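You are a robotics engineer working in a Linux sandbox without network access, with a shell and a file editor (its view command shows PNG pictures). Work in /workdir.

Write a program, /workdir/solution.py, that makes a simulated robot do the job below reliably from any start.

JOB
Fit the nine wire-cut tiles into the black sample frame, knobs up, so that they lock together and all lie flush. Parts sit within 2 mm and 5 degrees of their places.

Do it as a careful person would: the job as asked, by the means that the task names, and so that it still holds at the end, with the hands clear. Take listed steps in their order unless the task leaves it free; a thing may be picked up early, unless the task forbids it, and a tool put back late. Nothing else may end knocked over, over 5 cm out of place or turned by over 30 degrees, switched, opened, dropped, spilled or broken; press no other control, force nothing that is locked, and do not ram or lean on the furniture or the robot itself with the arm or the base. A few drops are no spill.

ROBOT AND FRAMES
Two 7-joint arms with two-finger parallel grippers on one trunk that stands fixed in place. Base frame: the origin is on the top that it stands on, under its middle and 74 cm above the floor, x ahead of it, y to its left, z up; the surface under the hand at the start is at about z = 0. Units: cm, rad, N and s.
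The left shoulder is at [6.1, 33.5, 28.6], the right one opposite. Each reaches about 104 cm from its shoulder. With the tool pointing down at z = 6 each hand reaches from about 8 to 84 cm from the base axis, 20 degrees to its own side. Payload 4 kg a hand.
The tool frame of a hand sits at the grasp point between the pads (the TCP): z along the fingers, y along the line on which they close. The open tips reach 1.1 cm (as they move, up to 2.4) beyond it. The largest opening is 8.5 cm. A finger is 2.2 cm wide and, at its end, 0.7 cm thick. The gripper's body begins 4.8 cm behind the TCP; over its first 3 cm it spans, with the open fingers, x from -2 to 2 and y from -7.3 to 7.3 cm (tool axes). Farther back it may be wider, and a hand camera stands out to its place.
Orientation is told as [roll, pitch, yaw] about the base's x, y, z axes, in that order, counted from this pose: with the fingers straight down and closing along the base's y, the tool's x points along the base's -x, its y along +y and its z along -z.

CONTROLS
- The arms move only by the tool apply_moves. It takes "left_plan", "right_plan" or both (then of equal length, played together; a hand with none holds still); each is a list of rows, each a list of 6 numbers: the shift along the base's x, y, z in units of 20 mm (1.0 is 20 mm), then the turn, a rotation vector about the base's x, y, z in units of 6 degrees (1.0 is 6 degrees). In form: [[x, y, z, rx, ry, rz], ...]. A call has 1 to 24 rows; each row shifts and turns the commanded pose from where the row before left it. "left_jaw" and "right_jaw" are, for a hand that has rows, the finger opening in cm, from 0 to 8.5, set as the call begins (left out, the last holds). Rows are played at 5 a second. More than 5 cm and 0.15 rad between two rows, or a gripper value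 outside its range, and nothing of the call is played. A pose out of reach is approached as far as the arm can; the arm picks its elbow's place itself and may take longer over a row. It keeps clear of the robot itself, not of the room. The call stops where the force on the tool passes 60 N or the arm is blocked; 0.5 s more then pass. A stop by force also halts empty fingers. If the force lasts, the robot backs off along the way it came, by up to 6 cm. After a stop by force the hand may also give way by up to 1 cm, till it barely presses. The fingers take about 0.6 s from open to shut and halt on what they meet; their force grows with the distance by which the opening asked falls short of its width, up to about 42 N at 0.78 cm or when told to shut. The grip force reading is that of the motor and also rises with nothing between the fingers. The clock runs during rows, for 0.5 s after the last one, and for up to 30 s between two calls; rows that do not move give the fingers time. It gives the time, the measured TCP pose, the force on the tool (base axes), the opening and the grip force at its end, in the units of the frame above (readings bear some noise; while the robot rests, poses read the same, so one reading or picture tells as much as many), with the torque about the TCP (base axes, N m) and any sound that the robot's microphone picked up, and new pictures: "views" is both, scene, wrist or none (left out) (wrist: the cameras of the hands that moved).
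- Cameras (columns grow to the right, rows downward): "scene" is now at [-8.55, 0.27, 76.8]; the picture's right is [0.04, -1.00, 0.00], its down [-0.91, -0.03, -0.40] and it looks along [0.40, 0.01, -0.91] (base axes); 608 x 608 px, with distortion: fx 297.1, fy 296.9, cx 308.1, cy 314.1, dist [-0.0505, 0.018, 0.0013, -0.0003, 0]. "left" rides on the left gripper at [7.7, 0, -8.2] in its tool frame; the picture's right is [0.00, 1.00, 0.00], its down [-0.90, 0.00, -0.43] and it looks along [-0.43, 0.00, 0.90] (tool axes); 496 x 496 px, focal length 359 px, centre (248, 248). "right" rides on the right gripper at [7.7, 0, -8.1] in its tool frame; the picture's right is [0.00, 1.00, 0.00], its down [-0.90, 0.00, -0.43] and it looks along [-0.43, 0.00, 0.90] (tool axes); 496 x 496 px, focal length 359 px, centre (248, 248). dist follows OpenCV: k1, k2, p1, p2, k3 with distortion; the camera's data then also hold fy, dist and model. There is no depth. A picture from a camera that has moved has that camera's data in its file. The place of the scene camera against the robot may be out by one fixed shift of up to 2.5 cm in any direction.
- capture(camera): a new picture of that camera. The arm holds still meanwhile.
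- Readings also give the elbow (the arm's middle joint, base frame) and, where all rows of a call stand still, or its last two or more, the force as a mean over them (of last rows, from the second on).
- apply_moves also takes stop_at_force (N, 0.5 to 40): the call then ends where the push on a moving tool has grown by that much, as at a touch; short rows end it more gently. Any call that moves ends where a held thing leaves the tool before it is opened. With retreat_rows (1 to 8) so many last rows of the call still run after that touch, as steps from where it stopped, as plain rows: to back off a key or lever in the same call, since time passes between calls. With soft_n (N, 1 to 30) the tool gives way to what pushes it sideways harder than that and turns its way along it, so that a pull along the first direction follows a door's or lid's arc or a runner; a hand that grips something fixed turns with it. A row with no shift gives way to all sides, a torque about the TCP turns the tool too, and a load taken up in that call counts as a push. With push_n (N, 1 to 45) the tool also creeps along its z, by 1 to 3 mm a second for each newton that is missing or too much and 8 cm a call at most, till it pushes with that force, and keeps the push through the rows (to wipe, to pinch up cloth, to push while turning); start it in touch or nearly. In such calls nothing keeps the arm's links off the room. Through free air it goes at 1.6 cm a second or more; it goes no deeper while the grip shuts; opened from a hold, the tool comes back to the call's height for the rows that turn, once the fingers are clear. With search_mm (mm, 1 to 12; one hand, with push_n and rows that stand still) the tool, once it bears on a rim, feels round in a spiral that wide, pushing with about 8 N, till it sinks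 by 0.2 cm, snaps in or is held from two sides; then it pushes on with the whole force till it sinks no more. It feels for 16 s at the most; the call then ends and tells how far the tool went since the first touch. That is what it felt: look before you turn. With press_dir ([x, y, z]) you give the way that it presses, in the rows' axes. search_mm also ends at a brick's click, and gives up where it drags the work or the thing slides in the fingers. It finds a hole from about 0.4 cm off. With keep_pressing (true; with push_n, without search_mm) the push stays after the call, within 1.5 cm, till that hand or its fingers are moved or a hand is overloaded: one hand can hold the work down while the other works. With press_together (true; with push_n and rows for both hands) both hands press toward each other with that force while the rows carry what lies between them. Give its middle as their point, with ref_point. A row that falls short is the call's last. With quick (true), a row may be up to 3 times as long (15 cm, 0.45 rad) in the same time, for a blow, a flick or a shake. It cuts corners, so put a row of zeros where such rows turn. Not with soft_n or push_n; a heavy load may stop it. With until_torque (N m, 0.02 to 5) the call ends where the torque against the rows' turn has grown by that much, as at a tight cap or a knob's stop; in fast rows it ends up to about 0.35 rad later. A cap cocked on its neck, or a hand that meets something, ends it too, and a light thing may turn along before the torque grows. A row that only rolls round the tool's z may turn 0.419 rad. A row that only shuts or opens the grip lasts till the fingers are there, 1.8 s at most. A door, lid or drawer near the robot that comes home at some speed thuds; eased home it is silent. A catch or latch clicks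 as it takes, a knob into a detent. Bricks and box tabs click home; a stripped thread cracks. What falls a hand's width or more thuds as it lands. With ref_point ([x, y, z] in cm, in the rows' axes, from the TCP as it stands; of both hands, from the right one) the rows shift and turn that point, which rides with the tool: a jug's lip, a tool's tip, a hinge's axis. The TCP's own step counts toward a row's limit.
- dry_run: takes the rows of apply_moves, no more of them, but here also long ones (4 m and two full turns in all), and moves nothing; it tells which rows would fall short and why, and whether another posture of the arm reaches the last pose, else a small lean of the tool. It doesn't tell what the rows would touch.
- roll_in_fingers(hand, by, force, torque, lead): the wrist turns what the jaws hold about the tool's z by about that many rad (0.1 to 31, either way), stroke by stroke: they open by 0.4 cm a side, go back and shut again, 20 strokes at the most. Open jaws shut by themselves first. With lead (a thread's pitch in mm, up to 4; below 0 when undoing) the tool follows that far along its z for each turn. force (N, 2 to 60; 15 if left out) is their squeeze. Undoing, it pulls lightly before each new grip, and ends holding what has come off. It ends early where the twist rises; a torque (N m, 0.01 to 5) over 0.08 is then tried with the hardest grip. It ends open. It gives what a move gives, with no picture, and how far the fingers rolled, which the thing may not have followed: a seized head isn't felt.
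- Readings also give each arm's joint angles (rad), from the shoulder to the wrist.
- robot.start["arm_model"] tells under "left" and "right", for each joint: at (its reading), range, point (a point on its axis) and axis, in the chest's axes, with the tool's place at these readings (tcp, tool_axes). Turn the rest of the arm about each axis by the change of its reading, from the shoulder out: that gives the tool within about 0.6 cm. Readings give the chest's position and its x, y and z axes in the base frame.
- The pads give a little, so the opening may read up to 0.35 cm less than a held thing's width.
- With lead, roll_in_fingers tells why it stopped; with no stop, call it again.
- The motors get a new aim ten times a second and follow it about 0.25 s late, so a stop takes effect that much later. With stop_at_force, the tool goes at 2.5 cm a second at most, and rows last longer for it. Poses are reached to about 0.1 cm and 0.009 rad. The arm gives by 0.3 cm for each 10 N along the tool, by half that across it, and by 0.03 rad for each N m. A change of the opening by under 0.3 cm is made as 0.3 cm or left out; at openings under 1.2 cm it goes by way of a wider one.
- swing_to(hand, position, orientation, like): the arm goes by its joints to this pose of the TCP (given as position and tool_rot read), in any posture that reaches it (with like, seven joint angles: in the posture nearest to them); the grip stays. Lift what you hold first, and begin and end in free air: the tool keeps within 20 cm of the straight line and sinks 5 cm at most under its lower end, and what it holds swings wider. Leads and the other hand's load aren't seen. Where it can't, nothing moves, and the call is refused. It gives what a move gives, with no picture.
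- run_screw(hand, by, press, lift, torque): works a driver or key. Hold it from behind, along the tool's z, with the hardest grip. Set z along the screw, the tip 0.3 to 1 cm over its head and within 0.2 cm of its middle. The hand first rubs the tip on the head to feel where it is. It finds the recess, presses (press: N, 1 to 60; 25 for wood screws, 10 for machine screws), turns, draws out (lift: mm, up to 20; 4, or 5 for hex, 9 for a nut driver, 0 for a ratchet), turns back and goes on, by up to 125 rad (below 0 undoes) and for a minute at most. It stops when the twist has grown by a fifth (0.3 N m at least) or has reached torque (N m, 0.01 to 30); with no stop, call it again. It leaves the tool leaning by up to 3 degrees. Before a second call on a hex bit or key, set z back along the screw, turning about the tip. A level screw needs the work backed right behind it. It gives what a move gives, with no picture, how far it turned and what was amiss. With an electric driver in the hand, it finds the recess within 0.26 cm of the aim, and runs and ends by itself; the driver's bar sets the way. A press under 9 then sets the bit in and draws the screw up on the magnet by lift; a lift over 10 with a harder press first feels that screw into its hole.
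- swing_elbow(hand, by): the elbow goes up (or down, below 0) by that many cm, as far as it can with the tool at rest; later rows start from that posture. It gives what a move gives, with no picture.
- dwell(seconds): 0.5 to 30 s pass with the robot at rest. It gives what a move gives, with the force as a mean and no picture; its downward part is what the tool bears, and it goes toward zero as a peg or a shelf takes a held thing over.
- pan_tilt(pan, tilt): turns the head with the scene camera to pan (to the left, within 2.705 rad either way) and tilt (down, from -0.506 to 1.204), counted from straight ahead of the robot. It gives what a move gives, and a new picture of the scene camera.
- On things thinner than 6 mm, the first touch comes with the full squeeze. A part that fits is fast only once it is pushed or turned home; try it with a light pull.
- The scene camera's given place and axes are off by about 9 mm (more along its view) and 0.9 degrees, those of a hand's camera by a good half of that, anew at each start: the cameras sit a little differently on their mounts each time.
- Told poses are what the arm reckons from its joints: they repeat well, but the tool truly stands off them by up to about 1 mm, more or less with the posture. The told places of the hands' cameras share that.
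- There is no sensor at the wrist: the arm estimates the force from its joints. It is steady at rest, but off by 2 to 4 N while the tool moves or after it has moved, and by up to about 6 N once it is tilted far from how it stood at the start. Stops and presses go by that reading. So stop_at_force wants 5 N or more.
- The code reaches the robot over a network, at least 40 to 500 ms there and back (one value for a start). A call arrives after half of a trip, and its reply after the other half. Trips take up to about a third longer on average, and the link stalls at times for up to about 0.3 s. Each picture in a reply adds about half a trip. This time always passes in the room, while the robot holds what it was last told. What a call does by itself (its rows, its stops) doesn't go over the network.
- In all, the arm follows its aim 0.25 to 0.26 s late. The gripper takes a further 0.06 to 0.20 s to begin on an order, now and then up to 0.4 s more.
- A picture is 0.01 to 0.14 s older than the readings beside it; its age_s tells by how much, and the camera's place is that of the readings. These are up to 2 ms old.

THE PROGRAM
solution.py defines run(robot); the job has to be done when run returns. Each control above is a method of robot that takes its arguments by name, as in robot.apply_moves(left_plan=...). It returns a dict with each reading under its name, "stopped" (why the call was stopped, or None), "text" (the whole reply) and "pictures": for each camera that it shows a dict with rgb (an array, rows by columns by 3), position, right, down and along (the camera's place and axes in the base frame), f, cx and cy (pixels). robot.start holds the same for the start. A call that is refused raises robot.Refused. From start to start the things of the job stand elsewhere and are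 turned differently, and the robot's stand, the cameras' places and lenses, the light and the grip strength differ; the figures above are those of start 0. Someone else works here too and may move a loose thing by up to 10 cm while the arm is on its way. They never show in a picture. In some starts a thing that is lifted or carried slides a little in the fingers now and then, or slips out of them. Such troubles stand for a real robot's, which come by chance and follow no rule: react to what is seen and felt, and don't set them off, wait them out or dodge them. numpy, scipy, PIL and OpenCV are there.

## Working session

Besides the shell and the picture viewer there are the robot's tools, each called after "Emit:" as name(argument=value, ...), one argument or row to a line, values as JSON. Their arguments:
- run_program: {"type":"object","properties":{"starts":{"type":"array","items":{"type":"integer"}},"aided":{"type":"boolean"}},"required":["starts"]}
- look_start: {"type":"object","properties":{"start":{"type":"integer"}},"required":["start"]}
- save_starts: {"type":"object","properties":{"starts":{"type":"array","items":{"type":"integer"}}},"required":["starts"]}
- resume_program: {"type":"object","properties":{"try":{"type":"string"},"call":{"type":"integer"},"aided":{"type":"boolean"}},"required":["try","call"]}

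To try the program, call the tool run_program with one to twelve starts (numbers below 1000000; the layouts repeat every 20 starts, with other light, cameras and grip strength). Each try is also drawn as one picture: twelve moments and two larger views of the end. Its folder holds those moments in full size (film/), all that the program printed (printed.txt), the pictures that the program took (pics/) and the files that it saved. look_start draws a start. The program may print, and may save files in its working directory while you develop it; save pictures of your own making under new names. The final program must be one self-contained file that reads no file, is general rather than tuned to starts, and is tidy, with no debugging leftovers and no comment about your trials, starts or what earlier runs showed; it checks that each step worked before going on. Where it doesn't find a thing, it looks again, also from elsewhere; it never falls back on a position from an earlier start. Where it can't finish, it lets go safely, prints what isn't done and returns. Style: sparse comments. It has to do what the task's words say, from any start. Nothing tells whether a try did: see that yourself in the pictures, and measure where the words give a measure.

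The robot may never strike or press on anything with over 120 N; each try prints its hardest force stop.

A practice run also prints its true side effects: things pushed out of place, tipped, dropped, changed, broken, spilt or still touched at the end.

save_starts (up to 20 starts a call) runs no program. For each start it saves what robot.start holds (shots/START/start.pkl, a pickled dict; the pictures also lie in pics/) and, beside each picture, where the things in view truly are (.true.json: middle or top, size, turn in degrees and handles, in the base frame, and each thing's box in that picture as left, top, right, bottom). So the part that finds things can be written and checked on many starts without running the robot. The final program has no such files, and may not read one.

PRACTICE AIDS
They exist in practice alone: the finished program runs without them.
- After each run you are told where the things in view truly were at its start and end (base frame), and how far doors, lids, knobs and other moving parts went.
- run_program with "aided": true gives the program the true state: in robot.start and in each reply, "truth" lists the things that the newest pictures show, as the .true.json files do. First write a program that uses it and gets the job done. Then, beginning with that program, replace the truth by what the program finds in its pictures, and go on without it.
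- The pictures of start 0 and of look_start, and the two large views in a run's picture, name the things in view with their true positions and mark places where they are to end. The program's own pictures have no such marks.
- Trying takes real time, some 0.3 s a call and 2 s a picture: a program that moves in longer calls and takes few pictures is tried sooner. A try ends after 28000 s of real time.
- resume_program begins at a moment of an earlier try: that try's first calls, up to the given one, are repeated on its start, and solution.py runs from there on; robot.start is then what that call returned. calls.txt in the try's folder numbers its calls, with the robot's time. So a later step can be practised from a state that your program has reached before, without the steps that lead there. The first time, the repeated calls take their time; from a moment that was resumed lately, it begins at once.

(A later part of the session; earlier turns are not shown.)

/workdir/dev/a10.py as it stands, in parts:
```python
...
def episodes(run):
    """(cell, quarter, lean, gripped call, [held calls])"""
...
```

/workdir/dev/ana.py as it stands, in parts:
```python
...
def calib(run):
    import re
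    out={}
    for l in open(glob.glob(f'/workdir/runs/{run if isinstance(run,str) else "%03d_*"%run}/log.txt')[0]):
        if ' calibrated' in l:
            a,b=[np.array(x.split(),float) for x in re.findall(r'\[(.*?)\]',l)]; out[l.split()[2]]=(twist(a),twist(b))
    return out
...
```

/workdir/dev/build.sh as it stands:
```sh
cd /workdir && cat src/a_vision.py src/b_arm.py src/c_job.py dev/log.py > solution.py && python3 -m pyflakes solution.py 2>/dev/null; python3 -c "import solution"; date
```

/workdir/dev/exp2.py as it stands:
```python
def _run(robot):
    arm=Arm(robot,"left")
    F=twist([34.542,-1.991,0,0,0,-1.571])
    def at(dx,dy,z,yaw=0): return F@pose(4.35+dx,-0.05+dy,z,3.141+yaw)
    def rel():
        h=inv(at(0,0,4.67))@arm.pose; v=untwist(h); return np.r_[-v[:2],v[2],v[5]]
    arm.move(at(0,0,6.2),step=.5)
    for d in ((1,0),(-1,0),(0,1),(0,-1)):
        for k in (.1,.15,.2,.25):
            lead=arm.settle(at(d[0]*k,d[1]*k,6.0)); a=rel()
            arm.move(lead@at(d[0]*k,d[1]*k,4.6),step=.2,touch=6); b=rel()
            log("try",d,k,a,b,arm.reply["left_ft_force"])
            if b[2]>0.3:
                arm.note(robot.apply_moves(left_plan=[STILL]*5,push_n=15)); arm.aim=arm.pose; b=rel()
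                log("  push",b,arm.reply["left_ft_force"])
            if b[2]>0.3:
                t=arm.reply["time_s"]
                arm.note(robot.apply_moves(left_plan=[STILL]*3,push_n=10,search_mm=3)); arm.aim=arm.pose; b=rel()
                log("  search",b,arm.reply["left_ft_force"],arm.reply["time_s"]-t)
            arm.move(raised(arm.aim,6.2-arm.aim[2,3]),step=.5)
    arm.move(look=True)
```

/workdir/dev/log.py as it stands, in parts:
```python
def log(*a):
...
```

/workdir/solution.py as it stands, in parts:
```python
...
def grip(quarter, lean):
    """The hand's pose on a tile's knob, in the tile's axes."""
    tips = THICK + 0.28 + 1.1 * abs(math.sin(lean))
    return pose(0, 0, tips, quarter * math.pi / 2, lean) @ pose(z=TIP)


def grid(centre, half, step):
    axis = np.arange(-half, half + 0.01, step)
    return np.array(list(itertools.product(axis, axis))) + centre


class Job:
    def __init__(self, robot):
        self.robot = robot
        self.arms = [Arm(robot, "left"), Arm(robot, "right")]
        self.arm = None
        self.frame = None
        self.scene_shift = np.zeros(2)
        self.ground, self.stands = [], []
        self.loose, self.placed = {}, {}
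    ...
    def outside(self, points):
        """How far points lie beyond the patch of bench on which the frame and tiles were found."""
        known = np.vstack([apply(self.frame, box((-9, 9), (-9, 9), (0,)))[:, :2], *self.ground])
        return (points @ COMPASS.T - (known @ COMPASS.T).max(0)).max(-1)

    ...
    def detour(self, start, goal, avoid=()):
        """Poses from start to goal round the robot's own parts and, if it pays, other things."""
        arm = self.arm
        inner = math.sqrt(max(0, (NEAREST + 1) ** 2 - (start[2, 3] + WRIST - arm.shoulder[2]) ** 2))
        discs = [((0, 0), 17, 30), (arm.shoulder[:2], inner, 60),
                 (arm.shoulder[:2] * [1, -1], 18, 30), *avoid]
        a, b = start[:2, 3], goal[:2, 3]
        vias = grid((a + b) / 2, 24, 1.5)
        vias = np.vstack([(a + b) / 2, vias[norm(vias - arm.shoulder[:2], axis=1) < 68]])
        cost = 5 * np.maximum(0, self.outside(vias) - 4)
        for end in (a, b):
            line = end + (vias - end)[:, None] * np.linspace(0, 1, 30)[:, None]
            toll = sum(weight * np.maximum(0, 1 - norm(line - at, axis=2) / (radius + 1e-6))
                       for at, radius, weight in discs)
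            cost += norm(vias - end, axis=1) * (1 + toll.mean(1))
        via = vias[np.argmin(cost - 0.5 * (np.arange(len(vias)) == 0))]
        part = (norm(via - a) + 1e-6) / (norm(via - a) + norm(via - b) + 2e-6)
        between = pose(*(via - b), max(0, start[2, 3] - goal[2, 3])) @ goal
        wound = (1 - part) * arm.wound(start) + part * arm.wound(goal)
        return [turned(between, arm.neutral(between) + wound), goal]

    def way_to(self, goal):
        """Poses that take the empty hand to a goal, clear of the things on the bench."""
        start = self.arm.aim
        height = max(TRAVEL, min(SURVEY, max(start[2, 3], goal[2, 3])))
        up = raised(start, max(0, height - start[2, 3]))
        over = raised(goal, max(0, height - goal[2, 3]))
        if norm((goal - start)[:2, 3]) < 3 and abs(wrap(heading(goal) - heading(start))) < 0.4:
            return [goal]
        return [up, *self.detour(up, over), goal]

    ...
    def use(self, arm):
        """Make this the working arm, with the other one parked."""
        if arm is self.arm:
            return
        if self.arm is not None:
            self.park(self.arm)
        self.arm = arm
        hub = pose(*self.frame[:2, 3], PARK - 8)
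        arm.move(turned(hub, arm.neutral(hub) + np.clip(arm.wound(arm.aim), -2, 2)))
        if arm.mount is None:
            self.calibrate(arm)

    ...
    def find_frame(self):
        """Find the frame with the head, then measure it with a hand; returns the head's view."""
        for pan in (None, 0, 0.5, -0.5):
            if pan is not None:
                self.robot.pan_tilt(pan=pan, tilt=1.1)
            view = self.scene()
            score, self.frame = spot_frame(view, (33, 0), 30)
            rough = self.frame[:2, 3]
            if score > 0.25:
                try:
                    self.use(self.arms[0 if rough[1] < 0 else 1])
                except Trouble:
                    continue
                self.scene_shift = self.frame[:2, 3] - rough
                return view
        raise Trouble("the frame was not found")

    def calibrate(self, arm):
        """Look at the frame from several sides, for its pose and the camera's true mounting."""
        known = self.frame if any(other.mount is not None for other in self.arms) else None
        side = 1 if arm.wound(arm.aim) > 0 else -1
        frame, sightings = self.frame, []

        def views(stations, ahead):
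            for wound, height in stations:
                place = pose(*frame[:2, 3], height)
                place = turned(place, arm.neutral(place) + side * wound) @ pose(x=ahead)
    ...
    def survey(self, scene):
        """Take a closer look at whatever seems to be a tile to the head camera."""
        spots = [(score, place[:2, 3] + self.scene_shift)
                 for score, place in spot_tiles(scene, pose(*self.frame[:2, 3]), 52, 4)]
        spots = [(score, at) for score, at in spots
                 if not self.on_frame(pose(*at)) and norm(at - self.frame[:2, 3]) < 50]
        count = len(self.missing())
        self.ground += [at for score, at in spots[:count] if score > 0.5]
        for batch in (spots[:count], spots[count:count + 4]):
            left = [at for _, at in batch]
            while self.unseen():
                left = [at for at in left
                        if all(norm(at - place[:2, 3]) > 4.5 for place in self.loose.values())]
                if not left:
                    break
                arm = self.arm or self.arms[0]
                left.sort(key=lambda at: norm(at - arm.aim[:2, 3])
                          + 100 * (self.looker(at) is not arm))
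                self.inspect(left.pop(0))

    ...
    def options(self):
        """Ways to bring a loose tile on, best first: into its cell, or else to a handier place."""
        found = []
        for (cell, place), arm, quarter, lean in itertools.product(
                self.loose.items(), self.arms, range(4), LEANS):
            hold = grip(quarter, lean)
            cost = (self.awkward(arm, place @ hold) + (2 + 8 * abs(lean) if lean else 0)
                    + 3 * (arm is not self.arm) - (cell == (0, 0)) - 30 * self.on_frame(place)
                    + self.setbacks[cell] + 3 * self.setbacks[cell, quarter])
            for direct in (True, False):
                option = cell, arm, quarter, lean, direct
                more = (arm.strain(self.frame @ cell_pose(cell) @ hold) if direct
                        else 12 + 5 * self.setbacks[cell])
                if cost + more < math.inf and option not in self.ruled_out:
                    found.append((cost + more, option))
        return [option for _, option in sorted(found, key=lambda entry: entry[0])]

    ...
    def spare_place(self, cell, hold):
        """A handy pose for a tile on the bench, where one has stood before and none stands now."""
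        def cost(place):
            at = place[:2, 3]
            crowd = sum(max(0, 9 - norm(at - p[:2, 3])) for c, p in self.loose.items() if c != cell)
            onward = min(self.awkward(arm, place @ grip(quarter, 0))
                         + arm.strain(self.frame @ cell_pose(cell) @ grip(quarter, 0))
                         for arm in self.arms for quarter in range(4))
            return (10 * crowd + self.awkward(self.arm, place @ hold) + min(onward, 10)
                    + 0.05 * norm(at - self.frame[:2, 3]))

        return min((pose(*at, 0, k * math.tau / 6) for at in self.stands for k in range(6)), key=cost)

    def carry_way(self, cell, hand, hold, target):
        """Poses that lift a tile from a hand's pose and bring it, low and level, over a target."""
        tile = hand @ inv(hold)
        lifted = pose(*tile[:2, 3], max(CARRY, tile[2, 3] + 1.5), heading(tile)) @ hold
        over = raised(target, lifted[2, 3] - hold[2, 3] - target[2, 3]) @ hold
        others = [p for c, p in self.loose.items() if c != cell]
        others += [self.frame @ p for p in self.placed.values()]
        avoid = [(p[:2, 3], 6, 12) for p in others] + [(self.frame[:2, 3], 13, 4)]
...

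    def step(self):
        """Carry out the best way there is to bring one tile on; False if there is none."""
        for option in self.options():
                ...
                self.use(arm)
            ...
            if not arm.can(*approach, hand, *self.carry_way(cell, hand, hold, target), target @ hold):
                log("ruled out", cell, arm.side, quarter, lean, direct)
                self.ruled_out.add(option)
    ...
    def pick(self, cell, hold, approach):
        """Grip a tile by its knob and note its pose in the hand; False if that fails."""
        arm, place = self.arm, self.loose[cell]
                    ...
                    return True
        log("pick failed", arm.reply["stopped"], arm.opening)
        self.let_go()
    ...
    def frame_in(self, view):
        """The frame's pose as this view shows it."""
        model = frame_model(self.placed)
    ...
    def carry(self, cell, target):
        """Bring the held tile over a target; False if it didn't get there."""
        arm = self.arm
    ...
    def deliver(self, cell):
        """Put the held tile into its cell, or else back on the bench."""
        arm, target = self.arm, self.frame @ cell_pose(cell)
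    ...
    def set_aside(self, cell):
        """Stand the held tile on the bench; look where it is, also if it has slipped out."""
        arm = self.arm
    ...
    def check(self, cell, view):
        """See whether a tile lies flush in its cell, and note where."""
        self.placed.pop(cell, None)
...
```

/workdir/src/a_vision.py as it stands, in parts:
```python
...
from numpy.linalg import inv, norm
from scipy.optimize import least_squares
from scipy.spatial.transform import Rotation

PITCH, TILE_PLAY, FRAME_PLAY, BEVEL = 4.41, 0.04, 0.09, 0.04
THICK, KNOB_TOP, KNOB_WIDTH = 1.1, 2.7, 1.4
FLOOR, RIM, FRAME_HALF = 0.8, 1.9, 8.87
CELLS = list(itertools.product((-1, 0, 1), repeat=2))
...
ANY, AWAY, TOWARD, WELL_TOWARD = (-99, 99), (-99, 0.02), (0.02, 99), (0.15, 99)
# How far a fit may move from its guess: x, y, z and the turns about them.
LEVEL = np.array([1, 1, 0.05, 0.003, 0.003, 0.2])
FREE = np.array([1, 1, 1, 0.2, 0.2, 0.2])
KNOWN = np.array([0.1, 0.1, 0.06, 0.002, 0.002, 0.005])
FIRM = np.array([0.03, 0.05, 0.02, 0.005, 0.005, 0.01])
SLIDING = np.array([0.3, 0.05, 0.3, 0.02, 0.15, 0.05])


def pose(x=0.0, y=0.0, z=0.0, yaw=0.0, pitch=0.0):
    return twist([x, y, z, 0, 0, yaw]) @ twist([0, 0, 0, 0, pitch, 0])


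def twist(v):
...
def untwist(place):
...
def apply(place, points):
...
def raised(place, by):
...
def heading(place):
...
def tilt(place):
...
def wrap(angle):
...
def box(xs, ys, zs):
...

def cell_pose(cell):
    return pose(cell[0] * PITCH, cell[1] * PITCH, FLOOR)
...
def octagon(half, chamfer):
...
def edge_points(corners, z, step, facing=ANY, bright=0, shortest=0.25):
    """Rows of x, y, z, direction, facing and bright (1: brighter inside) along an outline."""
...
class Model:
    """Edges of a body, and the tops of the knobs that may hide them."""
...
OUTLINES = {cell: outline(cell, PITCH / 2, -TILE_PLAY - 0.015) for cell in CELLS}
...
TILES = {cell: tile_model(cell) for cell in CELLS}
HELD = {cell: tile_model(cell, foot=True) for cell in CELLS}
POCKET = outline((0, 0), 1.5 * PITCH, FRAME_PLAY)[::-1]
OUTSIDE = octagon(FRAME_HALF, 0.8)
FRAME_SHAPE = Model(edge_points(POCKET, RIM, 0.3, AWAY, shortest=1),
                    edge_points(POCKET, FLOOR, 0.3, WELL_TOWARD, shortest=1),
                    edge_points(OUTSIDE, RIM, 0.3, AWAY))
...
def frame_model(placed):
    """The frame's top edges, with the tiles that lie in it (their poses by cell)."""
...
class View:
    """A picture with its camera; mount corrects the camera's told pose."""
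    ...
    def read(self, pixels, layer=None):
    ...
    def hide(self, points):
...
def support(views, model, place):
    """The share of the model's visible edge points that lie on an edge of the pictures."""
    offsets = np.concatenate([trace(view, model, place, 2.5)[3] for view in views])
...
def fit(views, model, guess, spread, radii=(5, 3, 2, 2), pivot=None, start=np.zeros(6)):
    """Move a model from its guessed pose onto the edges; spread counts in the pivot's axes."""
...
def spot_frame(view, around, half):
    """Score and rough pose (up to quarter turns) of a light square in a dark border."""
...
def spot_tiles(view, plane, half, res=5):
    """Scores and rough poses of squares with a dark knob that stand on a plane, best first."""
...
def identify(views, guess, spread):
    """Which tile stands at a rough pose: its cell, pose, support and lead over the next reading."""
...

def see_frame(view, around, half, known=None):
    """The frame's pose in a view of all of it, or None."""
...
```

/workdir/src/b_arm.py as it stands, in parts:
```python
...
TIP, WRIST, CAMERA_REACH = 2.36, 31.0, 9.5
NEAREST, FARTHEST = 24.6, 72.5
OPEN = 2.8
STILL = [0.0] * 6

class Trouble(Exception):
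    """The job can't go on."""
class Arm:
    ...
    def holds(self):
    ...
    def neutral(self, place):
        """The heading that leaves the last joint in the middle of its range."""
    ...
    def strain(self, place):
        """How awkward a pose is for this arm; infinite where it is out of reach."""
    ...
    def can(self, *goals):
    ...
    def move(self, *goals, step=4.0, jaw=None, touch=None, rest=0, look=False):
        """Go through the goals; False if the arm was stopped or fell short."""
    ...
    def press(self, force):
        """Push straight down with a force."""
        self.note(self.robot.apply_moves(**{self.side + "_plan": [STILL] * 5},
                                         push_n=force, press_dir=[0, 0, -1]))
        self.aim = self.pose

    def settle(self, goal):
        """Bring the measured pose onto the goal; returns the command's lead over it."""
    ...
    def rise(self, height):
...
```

```bash
cd /workdir
python3 - <<'EOF'
a=open('src/a_vision.py').read()
a=a.replace('''from scipy.optimize import least_squares
from scipy.spatial.transform import Rotation
''','''from scipy.optimize import least_squares
from scipy.sparse import coo_matrix
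from scipy.sparse.csgraph import dijkstra
from scipy.spatial import cKDTree
from scipy.spatial.transform import Rotation
''')
i=a.index("LEVEL = "); j=a.index("def pose(")
a=a[:i]+'''LEVEL = np.array([1, 1, 0.05, 0.003, 0.003, 0.2])
PERCHED = np.array([1, 1, 0.1, 0.03, 0.03, 0.2])
FREE = np.array([1, 1, 1, 0.2, 0.2, 0.2])
KNOWN = np.array([0.1, 0.1, 0.015, 0.002, 0.002, 0.005])
FLUSH = np.array([0.1, 0.1, 0.005, 0.002, 0.002, 0.03])
FIRM = np.array([0.03, 0.05, 0.02, 0.005, 0.005, 0.01])
SAGGED = np.array([0.03, 0.05, 0.5, 0.005, 0.01, 0.01])
SLID = np.array([0.3, 0.05, 0.5, 0.02, 0.15, 0.05])


'''+a[j:]
a=a.replace('''def cell_pose(cell):''','''def grid(centre, half, step):
    axis = np.arange(-half, half + 0.01, step)
    return np.array(list(itertools.product(axis, axis))) + centre


def turned(place, yaw):
    """A pose turned on the spot to a heading."""
    result = pose(yaw=yaw - heading(place)) @ place
    result[:3, 3] = place[:3, 3]
    return result


def cell_pose(cell):''')
a=a.replace('''POCKET = outline''','''SEATED = {cell: Model(edge_points(c, THICK, 0.12, bright=1), knobs=[(0, 0, KNOB_TOP)])
          for cell, c in OUTLINES.items()}
KNOB = Model(edge_points(octagon(KNOB_WIDTH / 2, 0.3), KNOB_TOP - 0.12, 0.08, AWAY),
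             edge_points(octagon(KNOB_WIDTH / 2, 0.3), THICK, 0.08, TOWARD))
POCKET = outline''')
a=a.replace('''def see_frame(''','''def locate(views, cell, near, others):
    """The pose of a tile that lies near a point at any height and slant, or None."""
    planes = [(pose(*near, z), 14) for z in (0, FLOOR, RIM)]
    planes += [(pose(*at, 1.3, k * math.tau / 8, slant), 5.5)
               for at in grid(near, 4, 4) for k in range(8) for slant in (0.3, 0.6)]
    model, readings = TILES[cell], []
    for view in views:
        spots = [spot for plane, half in planes for spot in spot_tiles(view, plane, half)
                 if all(norm((spot[1] - other)[:2, 3]) > 1.2 for other in others)]
        fits = [fit([view], model, rough @ pose(yaw=k * math.pi / 2), FREE, (8, 6, 4, 3, 2))
                for _, rough in sorted(spots, key=lambda spot: -spot[0])[:30] for k in range(4)]
        for place in sorted(fits, key=lambda place: -support([view], model, place))[:5]:
            place = fit(views, model, place, FREE, (10, 6, 4, 3, 2, 2))
            if -0.3 < place[2, 3] < 4 and support(views, KNOB, place) > 0.4:
                readings.append((support(views, model, place), place))
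    score, place = max(readings, key=lambda reading: reading[0], default=(0, None))
    log("locate", cell, score, None if place is None else np.r_[place[:3, 3], tilt(place)])
    return place if score > 0.7 else None


def see_held(view, cell, hand, held):
    """A held tile's pose in the hand and its support, whether or not it has slid."""
    model, pivot = HELD[cell], hand @ pose(z=0.6 - TIP)
    place = fit([view], model, hand @ held, FIRM, (3, 2, 2), pivot)
    score = support([view], model, place)
    for spread, shifts, pitches in ((SAGGED, (0,), (0,)), (SLID, (0, -0.3, 0.3), (0, -0.2, 0.2))):
        if score < 0.85:
            slid = max((fit([view], model, hand @ held, spread, (6, 4, 3, 2, 2), pivot, (x, 0, z, 0, by, 0))
                        for x, z, by in itertools.product(shifts, (0, -0.3, -0.6, -0.9), pitches)),
                       key=lambda slid: support([view], model, slid))
            if support([view], model, slid) > score + 0.08:
                place, score = slid, support([view], model, slid)
    log("held", untwist(inv(pivot) @ place @ inv(hand @ held) @ pivot), score)
    return inv(hand) @ place, score


def see_frame(''')
open('src/a_vision.py','w').write(a)
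b=open('src/b_arm.py').read()
b=b.replace('''                                         push_n=force, press_dir=[0, 0, -1]))
        self.aim = self.pose
''','''                                         push_n=force, press_dir=[0, 0, -1]))
        self.aim = raised(self.pose, -GIVE * force)
''').replace("OPEN = 2.8\n","OPEN, GIVE = 2.8, 0.035\n")
open('src/b_arm.py','w').write(b)
EOF
cat > src/c_job.py <<'EOF'


# Heights of the hand over the bench, of the hand over its grip, and of a carried tile.
TRAVEL, CLOSE, SURVEY, PARK = 11.0, 13.0, 20.0, 38.0
PEEK, CARRY = 5.5, 4.4
LEANS = (0, 0.17, -0.17, 0.35, -0.35, 0.55, -0.55)
NUDGES = ((0, 0), (0, 0), (0, 0), (0.12, 0), (-0.12, 0), (0, 0.12), (0, -0.12))
COMPASS = np.array([[math.cos(a), math.sin(a)] for a in np.arange(16) * math.tau / 16])


def grip(quarter, lean):
    """The hand's pose on a tile's knob, in the tile's axes."""
    tips = THICK + 0.28 + 1.1 * abs(math.sin(lean))
    return pose(0, 0, tips, quarter * math.pi / 2, lean) @ pose(z=TIP)


def on_bench(place):
    return abs(place[2, 3]) < 0.3 and tilt(place) < 0.04


class Job:
    def __init__(self, robot):
        self.robot = robot
        self.arms = [Arm(robot, "left"), Arm(robot, "right")]
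        self.arm = self.held = self.frame = None
        self.scene_shift = np.zeros(2)
        self.ground, self.stands = [], []
        self.loose, self.placed = {}, {}
        self.ruled_out, self.setbacks = set(), Counter()

    def missing(self):
        return [cell for cell in CELLS if cell not in self.placed]

    def unseen(self):
        return [cell for cell in self.missing() if cell not in self.loose]

    def others(self, cell):
        """Poses of the known tiles but one."""
        known = {**self.loose, **{c: self.frame @ p for c, p in self.placed.items()}}
        return [place for c, place in known.items() if c != cell]

    def outside(self, points):
        """How far points lie beyond the patch of bench on which the frame and tiles were found."""
        known = np.vstack([apply(self.frame, box((-9, 9), (-9, 9), (0,)))[:, :2], *self.ground])
        return (points @ COMPASS.T - (known @ COMPASS.T).max(0)).max(-1)

    def on_frame(self, point, margin=1.8):
        return abs(apply(inv(self.frame), [*point, 0])).max() < FRAME_HALF + margin

    # Getting about

    def detour(self, start, goal, avoid=()):
        """Poses from start to goal round the robot's own parts and, if it pays, other things."""
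        arm = self.arm
        inner = math.sqrt(max(1, (NEAREST + 1) ** 2 - (start[2, 3] + WRIST - arm.shoulder[2]) ** 2))
        discs = [((0, 0), 17, 30), (arm.shoulder[:2], inner, 60),
                 (arm.shoulder[:2] * [1, -1], 18, 30), *avoid]
        a, b = start[:2, 3], goal[:2, 3]
        points = np.vstack([a, b, grid((a + b) / 2, norm(b - a) / 2 + 15, 1.5)])
        toll = (1 + np.maximum(0, self.outside(points) - 4)
                + np.maximum(0, norm(points - arm.shoulder[:2], axis=1) - 68)
                + sum(weight * np.maximum(0, 1 - norm(points - at, axis=1) / radius)
                      for at, radius, weight in discs))
        i, j = cKDTree(points).query_pairs(3.5, output_type="ndarray").T
        costs = (norm(points[i] - points[j], axis=1) + 0.01) * (toll[i] + toll[j])
        onward = dijkstra(coo_matrix((costs, (i, j)), shape=(len(points),) * 2).tocsr(),
                          directed=False, indices=1, return_predecessors=True)[1]
        path = [0]
        while path[-1] != 1:
            path.append(onward[path[-1]])
        corners = cv2.approxPolyDP(np.float32(points[path]), 1.2, False)[:, 0]
        lengths = np.cumsum(norm(np.diff(corners, axis=0), axis=1))
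        way = []
        for corner, length in zip(corners[1:-1], lengths):
            part = length / lengths[-1]
            place = pose(*(corner - b), max(0, start[2, 3] - goal[2, 3])) @ goal
            wound = (1 - part) * arm.wound(start) + part * arm.wound(goal)
            way.append(turned(place, arm.neutral(place) + wound))
        return [*way, goal]

    def way_to(self, goal):
        """Poses that take the empty hand to a goal, clear of the things on the bench."""
        start = self.arm.aim
        if norm((goal - start)[:2, 3]) < 3 and abs(wrap(heading(goal) - heading(start))) < 0.4:
            return [goal]
        height = max(TRAVEL, min(SURVEY, max(start[2, 3], goal[2, 3])))
        up, over = [raised(place, max(0, height - place[2, 3])) for place in (start, goal)]
        return [up, *self.detour(up, over), goal]

    def hub(self, arm, wound):
        place = pose(*self.frame[:2, 3], PARK - 8)
        return turned(place, arm.neutral(place) + np.clip(wound, -2, 2))

    def park(self, arm):
        spot = pose(*(arm.shoulder[:2] + [24, 16 * arm.sign]), PARK)
        spot = turned(spot, arm.neutral(spot) + np.clip(arm.wound(arm.aim), -2, 2))
        if arm is self.arm:
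            arm.move(*self.way_to(self.hub(arm, arm.wound(spot))), jaw=OPEN)
            self.arm = None
        else:
            arm.rise(PARK - 4)
        arm.move(spot, jaw=OPEN)

    def use(self, arm):
        """Make this the working arm, with the other one parked."""
        if arm is not self.arm:
            if self.arm is not None:
                self.park(self.arm)
            self.arm = arm
            arm.move(self.hub(arm, arm.wound(arm.aim)))

    def look_at(self, point, height, anew=False):
        """A hand's view of a point on the bench, or None; anew asks for another side."""
        def unease(arm):
            return abs(norm(point - arm.shoulder[:2]) - 38) - 14 * (arm is self.arm)

        for arm in sorted(self.arms, key=unease):
            stations = []
            for ahead, aside, k in itertools.product((-6, -3, 0), np.arange(-3, 4) * height / 6, range(12)):
                place = pose(*point, height, k * math.tau / 12) @ pose(-ahead, -aside)
                at, turn = place[:2, 3], abs(arm.wound(place) - arm.wound(arm.aim))
                crowd = min(norm(at), norm(at - arm.shoulder[:2] * [1, -1]))
                cost = (arm.strain(place) + 0.1 * abs(aside) + 0.1 * abs(ahead + 3)
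                        + 0.3 * max(0, self.outside(at) - 2) + 0.3 * max(0, 22 - crowd)
                        + (2 * abs(turn - 2.5) if anew else 0.3 * turn))
                if cost < math.inf and self.outside(at) < 7:
                    stations.append((cost, place))
            for _, place in sorted(stations, key=lambda station: station[0])[:24:4]:
                self.use(arm)
                way = self.way_to(place)
                if arm.can(*way) and arm.move(*way, jaw=OPEN, look=True):
                    return arm.view()
        return None

    # Finding things

    def scene(self):
        if self.arm is not None:
            self.park(self.arm)
        return View(self.robot.capture(camera="scene")["pictures"]["scene"])

    def find_frame(self):
        """Find the frame with the head, then measure it with the hands; returns the head's view."""
        for pan in (None, 0, 0.5, -0.5):
            if pan is not None:
                self.robot.pan_tilt(pan=pan, tilt=1.1)
            view = self.scene()
            score, self.frame = spot_frame(view, (33, 0), 30)
            rough = self.frame[:2, 3]
            if score > 0.25:
                arms = sorted(self.arms, key=lambda arm: -norm(rough - arm.shoulder[:2]))
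                arms = [arm for arm in arms if self.calibrate(arm)]
                if arms:
                    self.arms, self.scene_shift = arms, self.frame[:2, 3] - rough
                    self.use(arms[-1])
                    return view
        raise Trouble("the frame was not found")

    def calibrate(self, arm):
        """Look at the frame from several sides, for its pose and the camera's true mounting."""
        known = self.frame if any(other.mount is not None for other in self.arms) else None
        side = 1 if arm.wound(arm.aim) > 0 else -1
        frame, sightings = self.frame, []

        def views(stations, ahead):
            for wound, height in stations:
                place = pose(*frame[:2, 3], height)
                place = turned(place, arm.neutral(place) + side * wound) @ pose(x=ahead)
                if arm.strain(place) < math.inf:
                    self.use(arm)
                    if arm.can(place) and arm.move(place, look=True):
                        yield arm.view()

        for view in views(((1.7, 25), (0, 18), (-1.7, 21), (-0.9, 27), (0.9, 22), (2.2, 19)), 2):
            seen = see_frame(view, frame[:2, 3], 8, known)
            if seen is not None:
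                sightings.append((view, seen))
                frame = known = seen
            if len(sightings) == 3:
                break
        else:
            return False
        arm.mount, frame, _ = calibrate(sightings)
        spread = np.array([0.3, 0.3, 0.2, 0.006, 0.006, 0.015])
        for view in views(((-1.7, 9), (0, 9), (1.7, 9)), 3):
            seen = fit([view], FRAME_SHAPE, frame, spread, (8, 6, 4))
            seen = fit([view], frame_model({}), seen, spread, (3, 2, 2))
            log("low", untwist(inv(frame) @ seen), support([view], frame_model({}), seen))
            if support([view], frame_model({}), seen) > 0.5:
                sightings.append((view, seen))
        arm.mount, self.frame, misfit = calibrate(sightings)
        log("calibrated", arm.side, untwist(arm.mount), untwist(self.frame), misfit)
        return True

    def record(self, cell, place):
        """Note where a loose tile is."""
        if cell not in self.loose or norm(untwist(inv(self.loose[cell]) @ place)) > 0.5:
            self.ruled_out = {option for option in self.ruled_out if option[0] != cell}
            self.ground.append(place[:2, 3])
            if on_bench(place) and not self.on_frame(place[:2, 3], 4):
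                self.stands.append(place[:2, 3])
        self.placed.pop(cell, None)
        self.loose[cell] = place

    def scan(self, view):
        """Note every tile that stands on the bench in a hand's view; returns the doubtful spots."""
        below, doubtful = pose(*self.arm.pose[:2, 3]), []
        spots = [rough for _, rough in spot_tiles(view, below, self.arm.pose[2, 3] + 6)
                 if not self.on_frame(rough[:2, 3])]
        for rough in spots[:8]:
            cell, place, score, lead = identify([view], rough, LEVEL)
            log("spot", cell, place[:2, 3], math.degrees(heading(place)), score, lead)
            if score > 0.9 and lead > 0.03:
                self.record(cell, place)
            elif score > 0.7:
                doubtful.append(place[:2, 3])
        return doubtful

    def is_new(self, point):
        return all(norm(point - place[:2, 3]) > 4.2 for place in self.loose.values())

    def inspect(self, point, height=SURVEY):
        """Look for tiles round a point, and from closer by at what is in doubt there."""
        view = self.look_at(point, height)
        for spot in [] if view is None else self.scan(view):
            if self.unseen() and self.is_new(spot) and norm(spot - point) < 12:
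                closer = self.look_at(spot, CLOSE, anew=True)
                if closer is not None:
                    self.scan(closer)

    def tour(self, points, height, skip_known):
        """Inspect points, the working arm's side first, until every tile is accounted for."""
        while points and self.unseen():
            arm = self.arm or self.arms[0]
            points.sort(key=lambda at: norm(at - arm.aim[:2, 3])
                        + 100 * (abs(norm(at - arm.shoulder[:2]) - 42) > 22))
            point = points.pop(0)
            if self.is_new(point) or not skip_known:
                self.inspect(point, height)

    def survey(self, scene):
        """Take a closer look at whatever seems to be a tile to the head camera."""
        spots = [(score, place[:2, 3] + self.scene_shift)
                 for score, place in spot_tiles(scene, pose(*self.frame[:2, 3]), 52, 4)]
        spots = [(score, at) for score, at in spots
                 if not self.on_frame(at) and norm(at - self.frame[:2, 3]) < 50]
        count = len(self.missing())
        self.ground += [at for score, at in spots[:count] if score > 0.5]
        for batch in (spots[:count], spots[count:count + 4]):
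            self.tour([at for _, at in batch], SURVEY, True)

    def sweep(self):
        """Go over the frame and the bench with the hand cameras."""
        points = grid(self.frame[:2, 3], 42, 14)
        self.tour(list(points[(self.outside(points) < 12) & (norm(points, axis=1) > 7)]), SURVEY + 4, False)

    def find_again(self, cell, near):
        """Look for a tile that is not where it was thought to be: on the bench, then at any slant."""
        self.loose.pop(cell, None)
        self.placed.pop(cell, None)
        self.inspect(near)
        if cell in self.loose:
            return
        views = [self.look_at(near, CLOSE, anew=True) for _ in range(2)]
        if None in views or self.on_frame(near) and self.check(cell, views):
            return
        place = locate(views, cell, near, self.others(cell))
        if place is not None:
            self.record(cell, place)

    # Choosing what to do

    def awkward(self, arm, hand):
        body = apply(hand, [[-CAMERA_REACH, 0, 7], [0, -7.3, 5], [0, 7.3, 5]])
        if body[:, 2].min() < CARRY:
            return math.inf
        return arm.strain(hand) + 0.5 * max(0, self.outside(body[:, :2]).max() - 4) + 4 * tilt(hand)

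    def options(self):
        """Ways to bring a loose tile on, best first: into its cell, or else to a handier place."""
        found = []
        for (cell, place), arm, quarter, lean in itertools.product(
                self.loose.items(), self.arms, range(4), LEANS):
            hold = grip(quarter, lean)
            cost = (self.awkward(arm, place @ hold) + (2 + 4 * abs(lean) if lean else 0)
                    + 3 * (arm is not self.arm) - (cell == (0, 0)) - 30 * self.on_frame(place[:2, 3])
                    + self.setbacks[cell] + 2 * self.setbacks[cell, quarter])
            for direct in (True, False):
                option = cell, arm, quarter, lean, direct
                total = cost + (arm.strain(self.frame @ cell_pose(cell) @ hold) if direct else 14)
                if total < math.inf and option not in self.ruled_out:
                    found.append((total, option))
        return [option for _, option in sorted(found, key=lambda entry: entry[0])]

    def spare_place(self, cell, hold):
        """A handy pose for a tile on the bench, where one has stood before and none stands now."""
        def cost(place):
            at = place[:2, 3]
            crowd = sum(max(0, 9 - norm(at - other[:2, 3])) for other in self.others(cell))
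            onward = min(self.awkward(arm, place @ grip(quarter, 0))
                         + arm.strain(self.frame @ cell_pose(cell) @ grip(quarter, 0))
                         for arm in self.arms for quarter in range(4))
            return (10 * crowd + self.awkward(self.arm, place @ hold) + min(onward, 10)
                    + 0.05 * norm(at - self.frame[:2, 3]))

        return min((pose(*at, 0, k * math.tau / 6) for at in self.stands for k in range(6)), key=cost)

    def carry_way(self, cell, hand, hold, target):
        """Poses that lift a tile from a hand's pose and bring it, low and level, over a target."""
        tile = hand @ inv(hold)
        height = CARRY + 3 * math.sin(tilt(tile))
        lifted = pose(*tile[:2, 3], CARRY, heading(tile)) @ hold
        over = raised(target, CARRY - target[2, 3]) @ hold
        avoid = [(p[:2, 3], 6, 12) for p in self.others(cell)] + [(self.frame[:2, 3], 14, 4)]
        return [raised(hand, height - tile[2, 3]), lifted, *self.detour(lifted, over, avoid)]

    def step(self):
        """Carry out the best way there is to bring one tile on; False if there is none."""
        for option in self.options():
            cell, arm, quarter, lean, direct = option
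            self.use(arm)
            hold = grip(quarter, lean)
            target = self.frame @ cell_pose(cell) if direct else self.spare_place(cell, hold)
            hand = self.loose[cell] @ hold
            approach = self.way_to(hand @ pose(z=PEEK))
            if not arm.can(*approach, hand, *self.carry_way(cell, hand, hold, target), target @ hold):
                log("ruled out", cell, arm.side, quarter, lean, direct)
                self.ruled_out.add(option)
                continue
            log("plan", cell, arm.side, quarter, lean, direct, arm.wound(hand), arm.wound(target @ hold))
            if self.pick(cell, hold, approach):
                if direct:
                    self.deliver(cell)
                else:
                    self.set_aside(cell)
            if cell not in self.placed:
                self.setbacks.update([cell, (cell, quarter)])
            return True
        return False

    # Handling a tile

    def pick(self, cell, hold, approach):
        """Grip a tile by its knob and note its pose in the hand; False if that fails."""
        arm, place = self.arm, self.loose[cell]
        spread = LEVEL if on_bench(place) else PERCHED
        for _ in range(3):
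            arm.move(*approach, jaw=OPEN, look=True)
            seen, there, score, lead = identify([arm.view()], place, spread)
            log("peek", cell, seen, untwist(inv(place) @ there), score, lead)
            if (seen != cell or score < (0.85 if on_bench(place) else 0.65)
                    or abs(wrap(heading(there) - heading(place))) > 0.3):
                self.find_again(cell, place[:2, 3])
                return False
            shift, place = norm((there - place)[:3, 3]), there
            approach = [place @ hold @ pose(z=PEEK)]
            if shift < 0.4:
                break
        hand = place @ hold
        if arm.move(hand @ pose(z=2.5), hand, step=1.0, touch=10):
            arm.move(jaw=0, rest=3)
            arm.move(look=True)
            if arm.holds():
                view, centred = arm.view(), inv(arm.pose) @ place
                centred[1, 3] = 0
                place = fit([view], HELD[cell], arm.pose @ centred,
                            spread * [0.2, 0.2, 0.2, 1, 1, 0.1], (7, 5, 3, 2, 2))
                score = support([view], HELD[cell], place)
                log("gripped", arm.opening, untwist(hold @ inv(arm.pose) @ place), score)
                if score > 0.6:
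                    self.held = inv(arm.pose) @ place
                    del self.loose[cell]
                    return True
        log("pick failed", arm.reply["stopped"], arm.opening)
        self.let_go()
        self.find_again(cell, place[:2, 3])
        return False

    def let_go(self):
        arm, self.held = self.arm, None
        arm.move(jaw=OPEN, rest=4)
        arm.move(arm.aim @ pose(z=PEEK + 1), step=2, look=True)

    def frame_in(self, view):
        """The frame's pose as this view shows it."""
        model = frame_model(self.placed)
        frame = fit([view], model, self.frame, KNOWN, (4, 3, 2, 2))
        log("frame", untwist(inv(self.frame) @ frame), support([view], model, frame))
        return frame

    def carry(self, cell, target):
        """Bring the held tile over a target; False if it didn't get there."""
        arm = self.arm
        return arm.move(*self.carry_way(cell, arm.aim, inv(self.held), target), step=2.5) and arm.holds()

    def deliver(self, cell):
        """Put the held tile into its cell, or else back on the bench."""
        arm, target = self.arm, self.frame @ cell_pose(cell)
        if self.carry(cell, target):
            arm.move(raised(target, THICK + 1) @ inv(self.held), step=1.0, touch=10, look=True)
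            if self.insert(cell):
                self.let_go()
                if not self.check(cell, [arm.view()]):
                    self.find_again(cell, target[:2, 3])
                return
        self.set_aside(cell)

    def insert(self, cell):
        """Line the held tile up with its cell and press it home; False if it won't go."""
        arm = self.arm
        for attempt, nudge in enumerate(NUDGES):
            if not arm.holds():
                return False
            view = arm.view()
            held, score = see_held(view, cell, arm.pose, self.held)
            if score < 0.6:
                return False
            self.held = held
            view.hide(apply(arm.pose @ held, box((-3, 3), (-3, 3), (0, THICK))))
            seat = self.frame_in(view) @ cell_pose(cell) @ pose(*nudge) @ inv(held)
            lead = arm.settle(raised(seat, THICK + 0.35))
            log("settled", untwist(inv(seat) @ arm.pose))
            if arm.holds():
                arm.move(lead @ raised(seat, -0.08), step=0.2, touch=6)
            log("down", untwist(inv(seat) @ arm.pose), arm.reply[arm.side + "_ft_force"])
            if arm.holds() and (attempt or arm.pose[2, 3] < seat[2, 3] + 0.7):
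                arm.press(14)
                log("pressed", untwist(inv(seat) @ arm.pose), arm.reply[arm.side + "_ft_force"])
                if arm.pose[2, 3] < seat[2, 3] + 0.2:
                    return True
            arm.move(raised(arm.aim, seat[2, 3] + THICK + 0.8 - arm.aim[2, 3]), step=0.5, look=True)
        return False

    def put_down(self):
        """Lower the held tile until it bears on something, and let go."""
        arm = self.arm
        if arm.holds():
            arm.move(raised(arm.aim, -(arm.aim @ self.held)[2, 3] - 0.5), step=0.5, touch=7)
        else:
            arm.move(raised(arm.aim, 2))
        self.let_go()

    def set_aside(self, cell):
        """Stand the held tile on the bench; look where it is, also if it has slipped out."""
        arm = self.arm
        log("aside", cell, arm.opening, arm.pose[:3, 3])
        if arm.holds():
            self.carry(cell, self.spare_place(cell, inv(self.held)))
        near = (arm.pose @ self.held)[:2, 3]
        self.put_down()
        self.find_again(cell, near)

    def check(self, cell, views):
        """See whether a tile lies flush in its cell, and note where."""
        self.placed.pop(cell, None)
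        places = []
        for view in views:
            frame = self.frame_in(view)
            place = fit([view], SEATED[cell], frame @ cell_pose(cell), FLUSH, (3, 2, 2))
            log("check", cell, untwist(inv(frame @ cell_pose(cell)) @ place),
                support([view], SEATED[cell], place), support([view], KNOB, place))
            if support([view], SEATED[cell], place) < 0.65 or support([view], KNOB, place) < 0.3:
                return False
            places.append(inv(frame) @ place)
        # A tile that stands proud seems to shift from one view to the next.
        shifts = np.array([(place - cell_pose(cell))[:2, 3] for place in places])
        if norm(shifts.mean(0)) < 0.2 and norm(shifts[0] - shifts[-1]) < 0.15:
            self.placed[cell] = places[0]
        return cell in self.placed

    def review(self):
        """Check all tiles from two sides, and look more closely at any that seem out of place."""
        views = [self.look_at(self.frame[:2, 3], CLOSE, anew) for anew in (False, True)]
        views = [view for view in views if view is not None]
        for cell in [cell for cell in CELLS if views and not self.check(cell, views)]:
            self.find_again(cell, (self.frame @ cell_pose(cell))[:2, 3])

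    def work(self):
        for arm in self.arms:
            self.park(arm)
        self.survey(self.find_frame())
        for _ in range(45):
            if not self.missing():
                self.review()
            if not self.missing():
                return
            if not self.step():
                if not self.unseen():
                    raise Trouble("the hands can't reach the tiles that are left")
                unseen = self.unseen()
                self.survey(self.scene())
                self.sweep()
                if self.unseen() == unseen:
                    raise Trouble("a tile was not found standing knob up")
        raise Trouble("too many attempts failed")

    def withdraw(self):
        if self.held is not None:
            self.put_down()
        if self.arm is not None:
            self.arm.rise(SURVEY)


def run(robot):
    job = Job(robot)
    try:
        job.work()
        print("All nine tiles lie flush in the frame.")
    except (Trouble, robot.Refused) as trouble:
        print(f"Not done ({trouble}); cells without their tile: {job.missing()}")
    finally:
        job.withdraw()
EOF
sh dev/build.sh; cat > dev/summ.sh <<'EOF'
for r in /workdir/runs/$1*; do echo "== $(basename $r) $(cat $r/printed.txt | tail -2 | cut -c1-200) | plans $(grep -c plan $r/log.txt) downs $(grep -c ' down ' $r/log.txt)"; grep -E "aside|failed|ruled|locate|left the|False|out of reach|blocked|passed" $r/log.txt | cut -c1-150 | head -${2:-14}; done
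EOF
```

```text
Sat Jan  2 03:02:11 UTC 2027
```

Emit:
run_program(
  starts=[2,7,8,14,17,19],
)

```text
start 2: the program ran to its end; ended at 415 s after 207 calls; force stops 0; side effects: none; picture: runs/011_start2/film.png
truly, at the start (base frame, cm): steel tile middle [43.3, -7.4, 1.4], turned -161.0 degrees; brass tile middle [10.6, -10.8, 1.4], turned 119.0 degrees; steel tile middle [58.4, -15.0, 1.4], turned 155.0 degrees; brass tile middle [32.5, 25.0, 1.4], turned 77.0 degrees; copper tile middle [62.5, 6.2, 1.4], turned -135.0 degrees; brass tile middle [17.0, 2.4, 1.4], turned -53.0 degrees; steel tile middle [43.2, 20.0, 1.4], turned -10.0 degrees; brass tile middle [19.5, 13.3, 1.4], turned 32.0 degrees; steel tile middle [30.0, -11.3, 1.4], turned 64.0 degrees
truly, at the end (base frame, cm): steel tile middle [27.9, -0.3, 2.2], turned 0.0 degrees; brass tile middle [27.6, 4.1, 2.2], turned 0.0 degrees; steel tile middle [27.2, 8.6, 2.2], turned 0.0 degrees; brass tile middle [32.0, 0.5, 2.2], turned 0.0 degrees; copper tile middle [31.9, 4.5, 2.2], turned 0.0 degrees; brass tile middle [31.7, 8.6, 2.2], turned 0.0 degrees; steel tile middle [36.0, 0.5, 2.2], turned 0.0 degrees; brass tile middle [36.8, 4.9, 2.2], turned 0.0 degrees; steel tile middle [36.0, 9.3, 2.2], turned 0.0 degrees
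All nine tiles lie flush in the frame.

start 7: the program ran to its end; ended at 372 s after 213 calls; force stops 0; side effects: none; picture: runs/011_start7/film.png
truly, at the start (base frame, cm): steel tile middle [26.2, -24.1, 1.4], turned -4.0 degrees; brass tile middle [32.9, 32.6, 1.4], turned -37.0 degrees; steel tile middle [17.5, -36.6, 1.4], turned -51.0 degrees; brass tile middle [47.6, 10.8, 1.4], turned -12.0 degrees; copper tile middle [39.0, -31.6, 1.4], turned -116.0 degrees; brass tile middle [12.9, 12.8, 1.4], turned -107.0 degrees; steel tile middle [12.5, -13.0, 1.4], turned -105.0 degrees; brass tile middle [45.9, 21.7, 1.4], turned 23.0 degrees; steel tile middle [11.2, 24.3, 1.4], turned 105.0 degrees
truly, at the end (base frame, cm): steel tile middle [19.7, 2.0, 2.2], turned -90.0 degrees; brass tile middle [24.1, 2.4, 2.2], turned -90.0 degrees; steel tile middle [28.5, 2.8, 2.2], turned -90.0 degrees; brass tile middle [20.4, -2.0, 2.2], turned -90.0 degrees; copper tile middle [24.5, -1.9, 2.2], turned -90.0 degrees; brass tile middle [28.5, -1.6, 2.2], turned -90.0 degrees; steel tile middle [20.5, -6.0, 2.2], turned -90.0 degrees; brass tile middle [24.9, -6.8, 2.2], turned -89.0 degrees; steel tile middle [29.3, -5.9, 2.2], turned -90.0 degrees; wire carton middle [53.0, 45.0, 2.3], turned -96.0 degrees
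All nine tiles lie flush in the frame.

start 8: the program ran to its end; ended at 487 s after 211 calls; force stops 0; side effects: none; picture: runs/011_start8/film.png
truly, at the start (base frame, cm): steel tile middle [6.8, 15.3, 1.4], turned 25.0 degrees; brass tile middle [58.3, 16.9, 1.4], turned 106.0 degrees; steel tile middle [19.0, -16.9, 1.4], turned -179.0 degrees; brass tile middle [55.6, -29.1, 1.4], turned 164.0 degrees; copper tile middle [24.3, -6.5, 1.4], turned 78.0 degrees; brass tile middle [50.6, 8.0, 1.4], turned 54.0 degrees; steel tile middle [39.3, 10.9, 1.4], turned 83.0 degrees; brass tile middle [52.8, -13.8, 1.4], turned 96.0 degrees; steel tile middle [35.8, -22.5, 1.4], turned 117.0 degrees
truly, at the end (base frame, cm): steel tile middle [42.0, 0.3, 2.2], turned -180.0 degrees; brass tile middle [42.4, -4.1, 2.2], turned 180.0 degrees; steel tile middle [42.7, -8.6, 2.2], turned 180.0 degrees; brass tile middle [38.0, -0.4, 2.2], turned -180.0 degrees; copper tile middle [38.0, -4.5, 2.2], turned 180.0 degrees; brass tile middle [38.3, -8.5, 2.2], turned 180.0 degrees; steel tile middle [34.0, -0.5, 2.2], turned -180.0 degrees; brass tile middle [33.2, -4.8, 2.2], turned 180.0 degrees; steel tile middle [34.0, -9.3, 2.2], turned 180.0 degrees; leaflet middle [0.0, -60.1, 13.3], turned 0.0 degrees
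All nine tiles lie flush in the frame.

start 14: the program ran to its end; ended at 406 s after 191 calls; force stops 0; side effects: none; picture: runs/011_start14/film.png
truly, at the start (base frame, cm): steel tile middle [7.6, -10.5, 1.4], turned 32.0 degrees; brass tile middle [17.3, 28.7, 1.4], turned -77.0 degrees; steel tile middle [26.2, -37.7, 1.4], turned -39.0 degrees; brass tile middle [16.4, 1.4, 1.4], turned -179.0 degrees; copper tile middle [49.8, -2.1, 1.4], turned 180.0 degrees; brass tile middle [33.1, 12.6, 1.4], turned 168.0 degrees; steel tile middle [43.0, -23.2, 1.4], turned -40.0 degrees; brass tile middle [48.3, 12.7, 1.4], turned -11.0 degrees; steel tile middle [28.5, 20.4, 1.4], turned 18.0 degrees
truly, at the end (base frame, cm): steel tile middle [29.7, 2.0, 2.2], turned -90.0 degrees; brass tile middle [34.2, 2.4, 2.2], turned -90.0 degrees; steel tile middle [38.6, 2.7, 2.2], turned -90.0 degrees; brass tile middle [30.5, -2.0, 2.2], turned -90.0 degrees; copper tile middle [34.5, -2.0, 2.2], turned -90.0 degrees; brass tile middle [38.6, -1.7, 2.2], turned -90.0 degrees; steel tile middle [30.5, -6.0, 2.2], turned -90.0 degrees; brass tile middle [34.9, -6.8, 2.2], turned -90.0 degrees; steel tile middle [39.3, -6.0, 2.2], turned -90.0 degrees
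All nine tiles lie flush in the frame.

start 17: the program ran to its end; ended at 413 s after 204 calls; force stops 0; side effects: none; picture: runs/011_start17/film.png
truly, at the start (base frame, cm): steel tile middle [14.0, -6.5, 1.4], turned 148.0 degrees; brass tile middle [21.4, 14.7, 1.4], turned -83.0 degrees; steel tile middle [11.9, -15.9, 1.4], turned -133.0 degrees; brass tile middle [-2.2, 11.6, 1.4], turned -17.0 degrees; copper tile middle [26.3, -24.3, 1.4], turned 12.0 degrees; brass tile middle [20.4, -16.5, 1.4], turned -23.0 degrees; steel tile middle [47.4, -23.7, 1.4], turned -63.0 degrees; brass tile middle [28.2, 34.1, 1.4], turned 65.0 degrees; steel tile middle [39.7, 16.5, 1.4], turned -174.0 degrees
truly, at the end (base frame, cm): steel tile middle [24.7, 2.0, 2.2], turned -91.0 degrees; brass tile middle [29.2, 2.4, 2.2], turned -90.0 degrees; steel tile middle [33.6, 2.7, 2.2], turned -89.0 degrees; brass tile middle [25.4, -2.0, 2.2], turned -89.0 degrees; copper tile middle [29.5, -1.9, 2.2], turned -90.0 degrees; brass tile middle [33.5, -1.7, 2.2], turned -90.0 degrees; steel tile middle [25.5, -6.0, 2.2], turned -90.0 degrees; brass tile middle [29.8, -6.8, 2.2], turned -90.0 degrees; steel tile middle [34.2, -6.0, 2.2], turned -90.0 degrees
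All nine tiles lie flush in the frame.

start 19: the program ran to its end; ended at 482 s after 211 calls; force stops 0; side effects: none; picture: runs/011_start19/film.png
truly, at the start (base frame, cm): steel tile middle [36.6, -23.1, 1.4], turned 65.0 degrees; brass tile middle [26.5, 20.6, 1.4], turned -29.0 degrees; steel tile middle [6.0, -19.6, 1.4], turned -178.0 degrees; brass tile middle [44.9, 14.4, 1.4], turned -146.0 degrees; copper tile middle [24.9, -14.6, 1.4], turned 53.0 degrees; brass tile middle [25.4, 38.4, 1.4], turned 102.0 degrees; steel tile middle [42.4, -10.9, 1.4], turned -92.0 degrees; brass tile middle [10.8, 6.5, 1.4], turned 68.0 degrees; steel tile middle [34.5, 22.5, 1.4], turned -12.0 degrees
truly, at the end (base frame, cm): steel tile middle [24.7, 7.1, 2.2], turned -90.0 degrees; brass tile middle [29.1, 7.4, 2.2], turned -90.0 degrees; steel tile middle [33.6, 7.7, 2.2], turned -90.0 degrees; brass tile middle [25.4, 3.0, 2.2], turned -90.0 degrees; copper tile middle [29.5, 3.0, 2.2], turned -90.0 degrees; brass tile middle [33.6, 3.3, 2.2], turned -90.0 degrees; steel tile middle [25.5, -1.0, 2.2], turned -90.0 degrees; brass tile middle [29.8, -1.8, 2.2], turned -90.0 degrees; steel tile middle [34.3, -1.0, 2.2], turned -90.0 degrees
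All nine tiles lie flush in the frame.
```

```bash
cd /workdir && sh dev/summ.sh 011 && cd dev && python3 a13.py 011_start2 011_start7 011_start8 011_start14 011_start17 011_start19 | head -4
```

```text
== 011_start14 All nine tiles lie flush in the frame. | plans 10 downs 10
== 011_start17 All nine tiles lie flush in the frame. | plans 10 downs 11
#80 locate (0, 1) 0 None
== 011_start19 All nine tiles lie flush in the frame. | plans 11 downs 9
#123    ! apply_moves stopped in row 11 (right hand): the held thing left the tool
#123 aside (0, -1) 0.00 [29.360 15.970 8.120]
#171    ! apply_moves stopped in row 20 (left hand): the held thing left the tool
#171 aside (-1, 1) 0.00 [38.570 -8.120 8.140]
== 011_start2 All nine tiles lie flush in the frame. | plans 10 downs 12
#106    ! apply_moves stopped in row 7 (right hand): the held thing left the tool
#106 aside (1, 0) 0.00 [26.490 17.200 8.160]
#117 locate (1, 0) 0.92 [23.253 15.392 1.021 0.389]
== 011_start7 All nine tiles lie flush in the frame. | plans 9 downs 13
#184 ruled out (1, 1) right 1 0 True
#185 ruled out (1, 1) right 3 0 True
#186 ruled out (1, 1) right 0 0 True
#187 ruled out (1, 1) right 2 0 True
#188 ruled out (1, 1) right 3 0.17 True
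#189 ruled out (1, 1) right 1 -0.17 True
#190 ruled out (1, 1) right 1 0.17 True
== 011_start8 All nine tiles lie flush in the frame. | plans 11 downs 9
#65    ! apply_moves stopped in row 7 (left hand): the held thing left the tool
#65 aside (1, -1) 0.00 [36.270 8.960 8.130]
#108    ! apply_moves stopped in row 4 (left hand): the held thing left the tool
#108 aside (1, 0) 0.00 [51.300 -14.880 8.190]
#156 ruled out (-1, -1) right 2 0 True
(0.025, 'none') 54 mean [ 0.002 -0.004 -0.026  0.002] sd [0.183 0.083 0.201 0.01 ] max [1.216 0.498 1.476 0.068]
(0.025, 'z.06') 54 mean [-0.008  0.012 -0.024  0.001] sd [0.172 0.064 0.204 0.01 ] max [1.211 0.449 1.491 0.067]
(0.025, 'z.012') 54 mean [-0.007  0.011 -0.025  0.002] sd [0.177 0.062 0.202 0.01 ] max [1.248 0.438 1.486 0.066]
(0.025, 'tight') 54 mean [-0.009  0.01  -0.026  0.002] sd [0.171 0.065 0.201 0.01 ] max [1.211 0.458 1.473 0.068]
```

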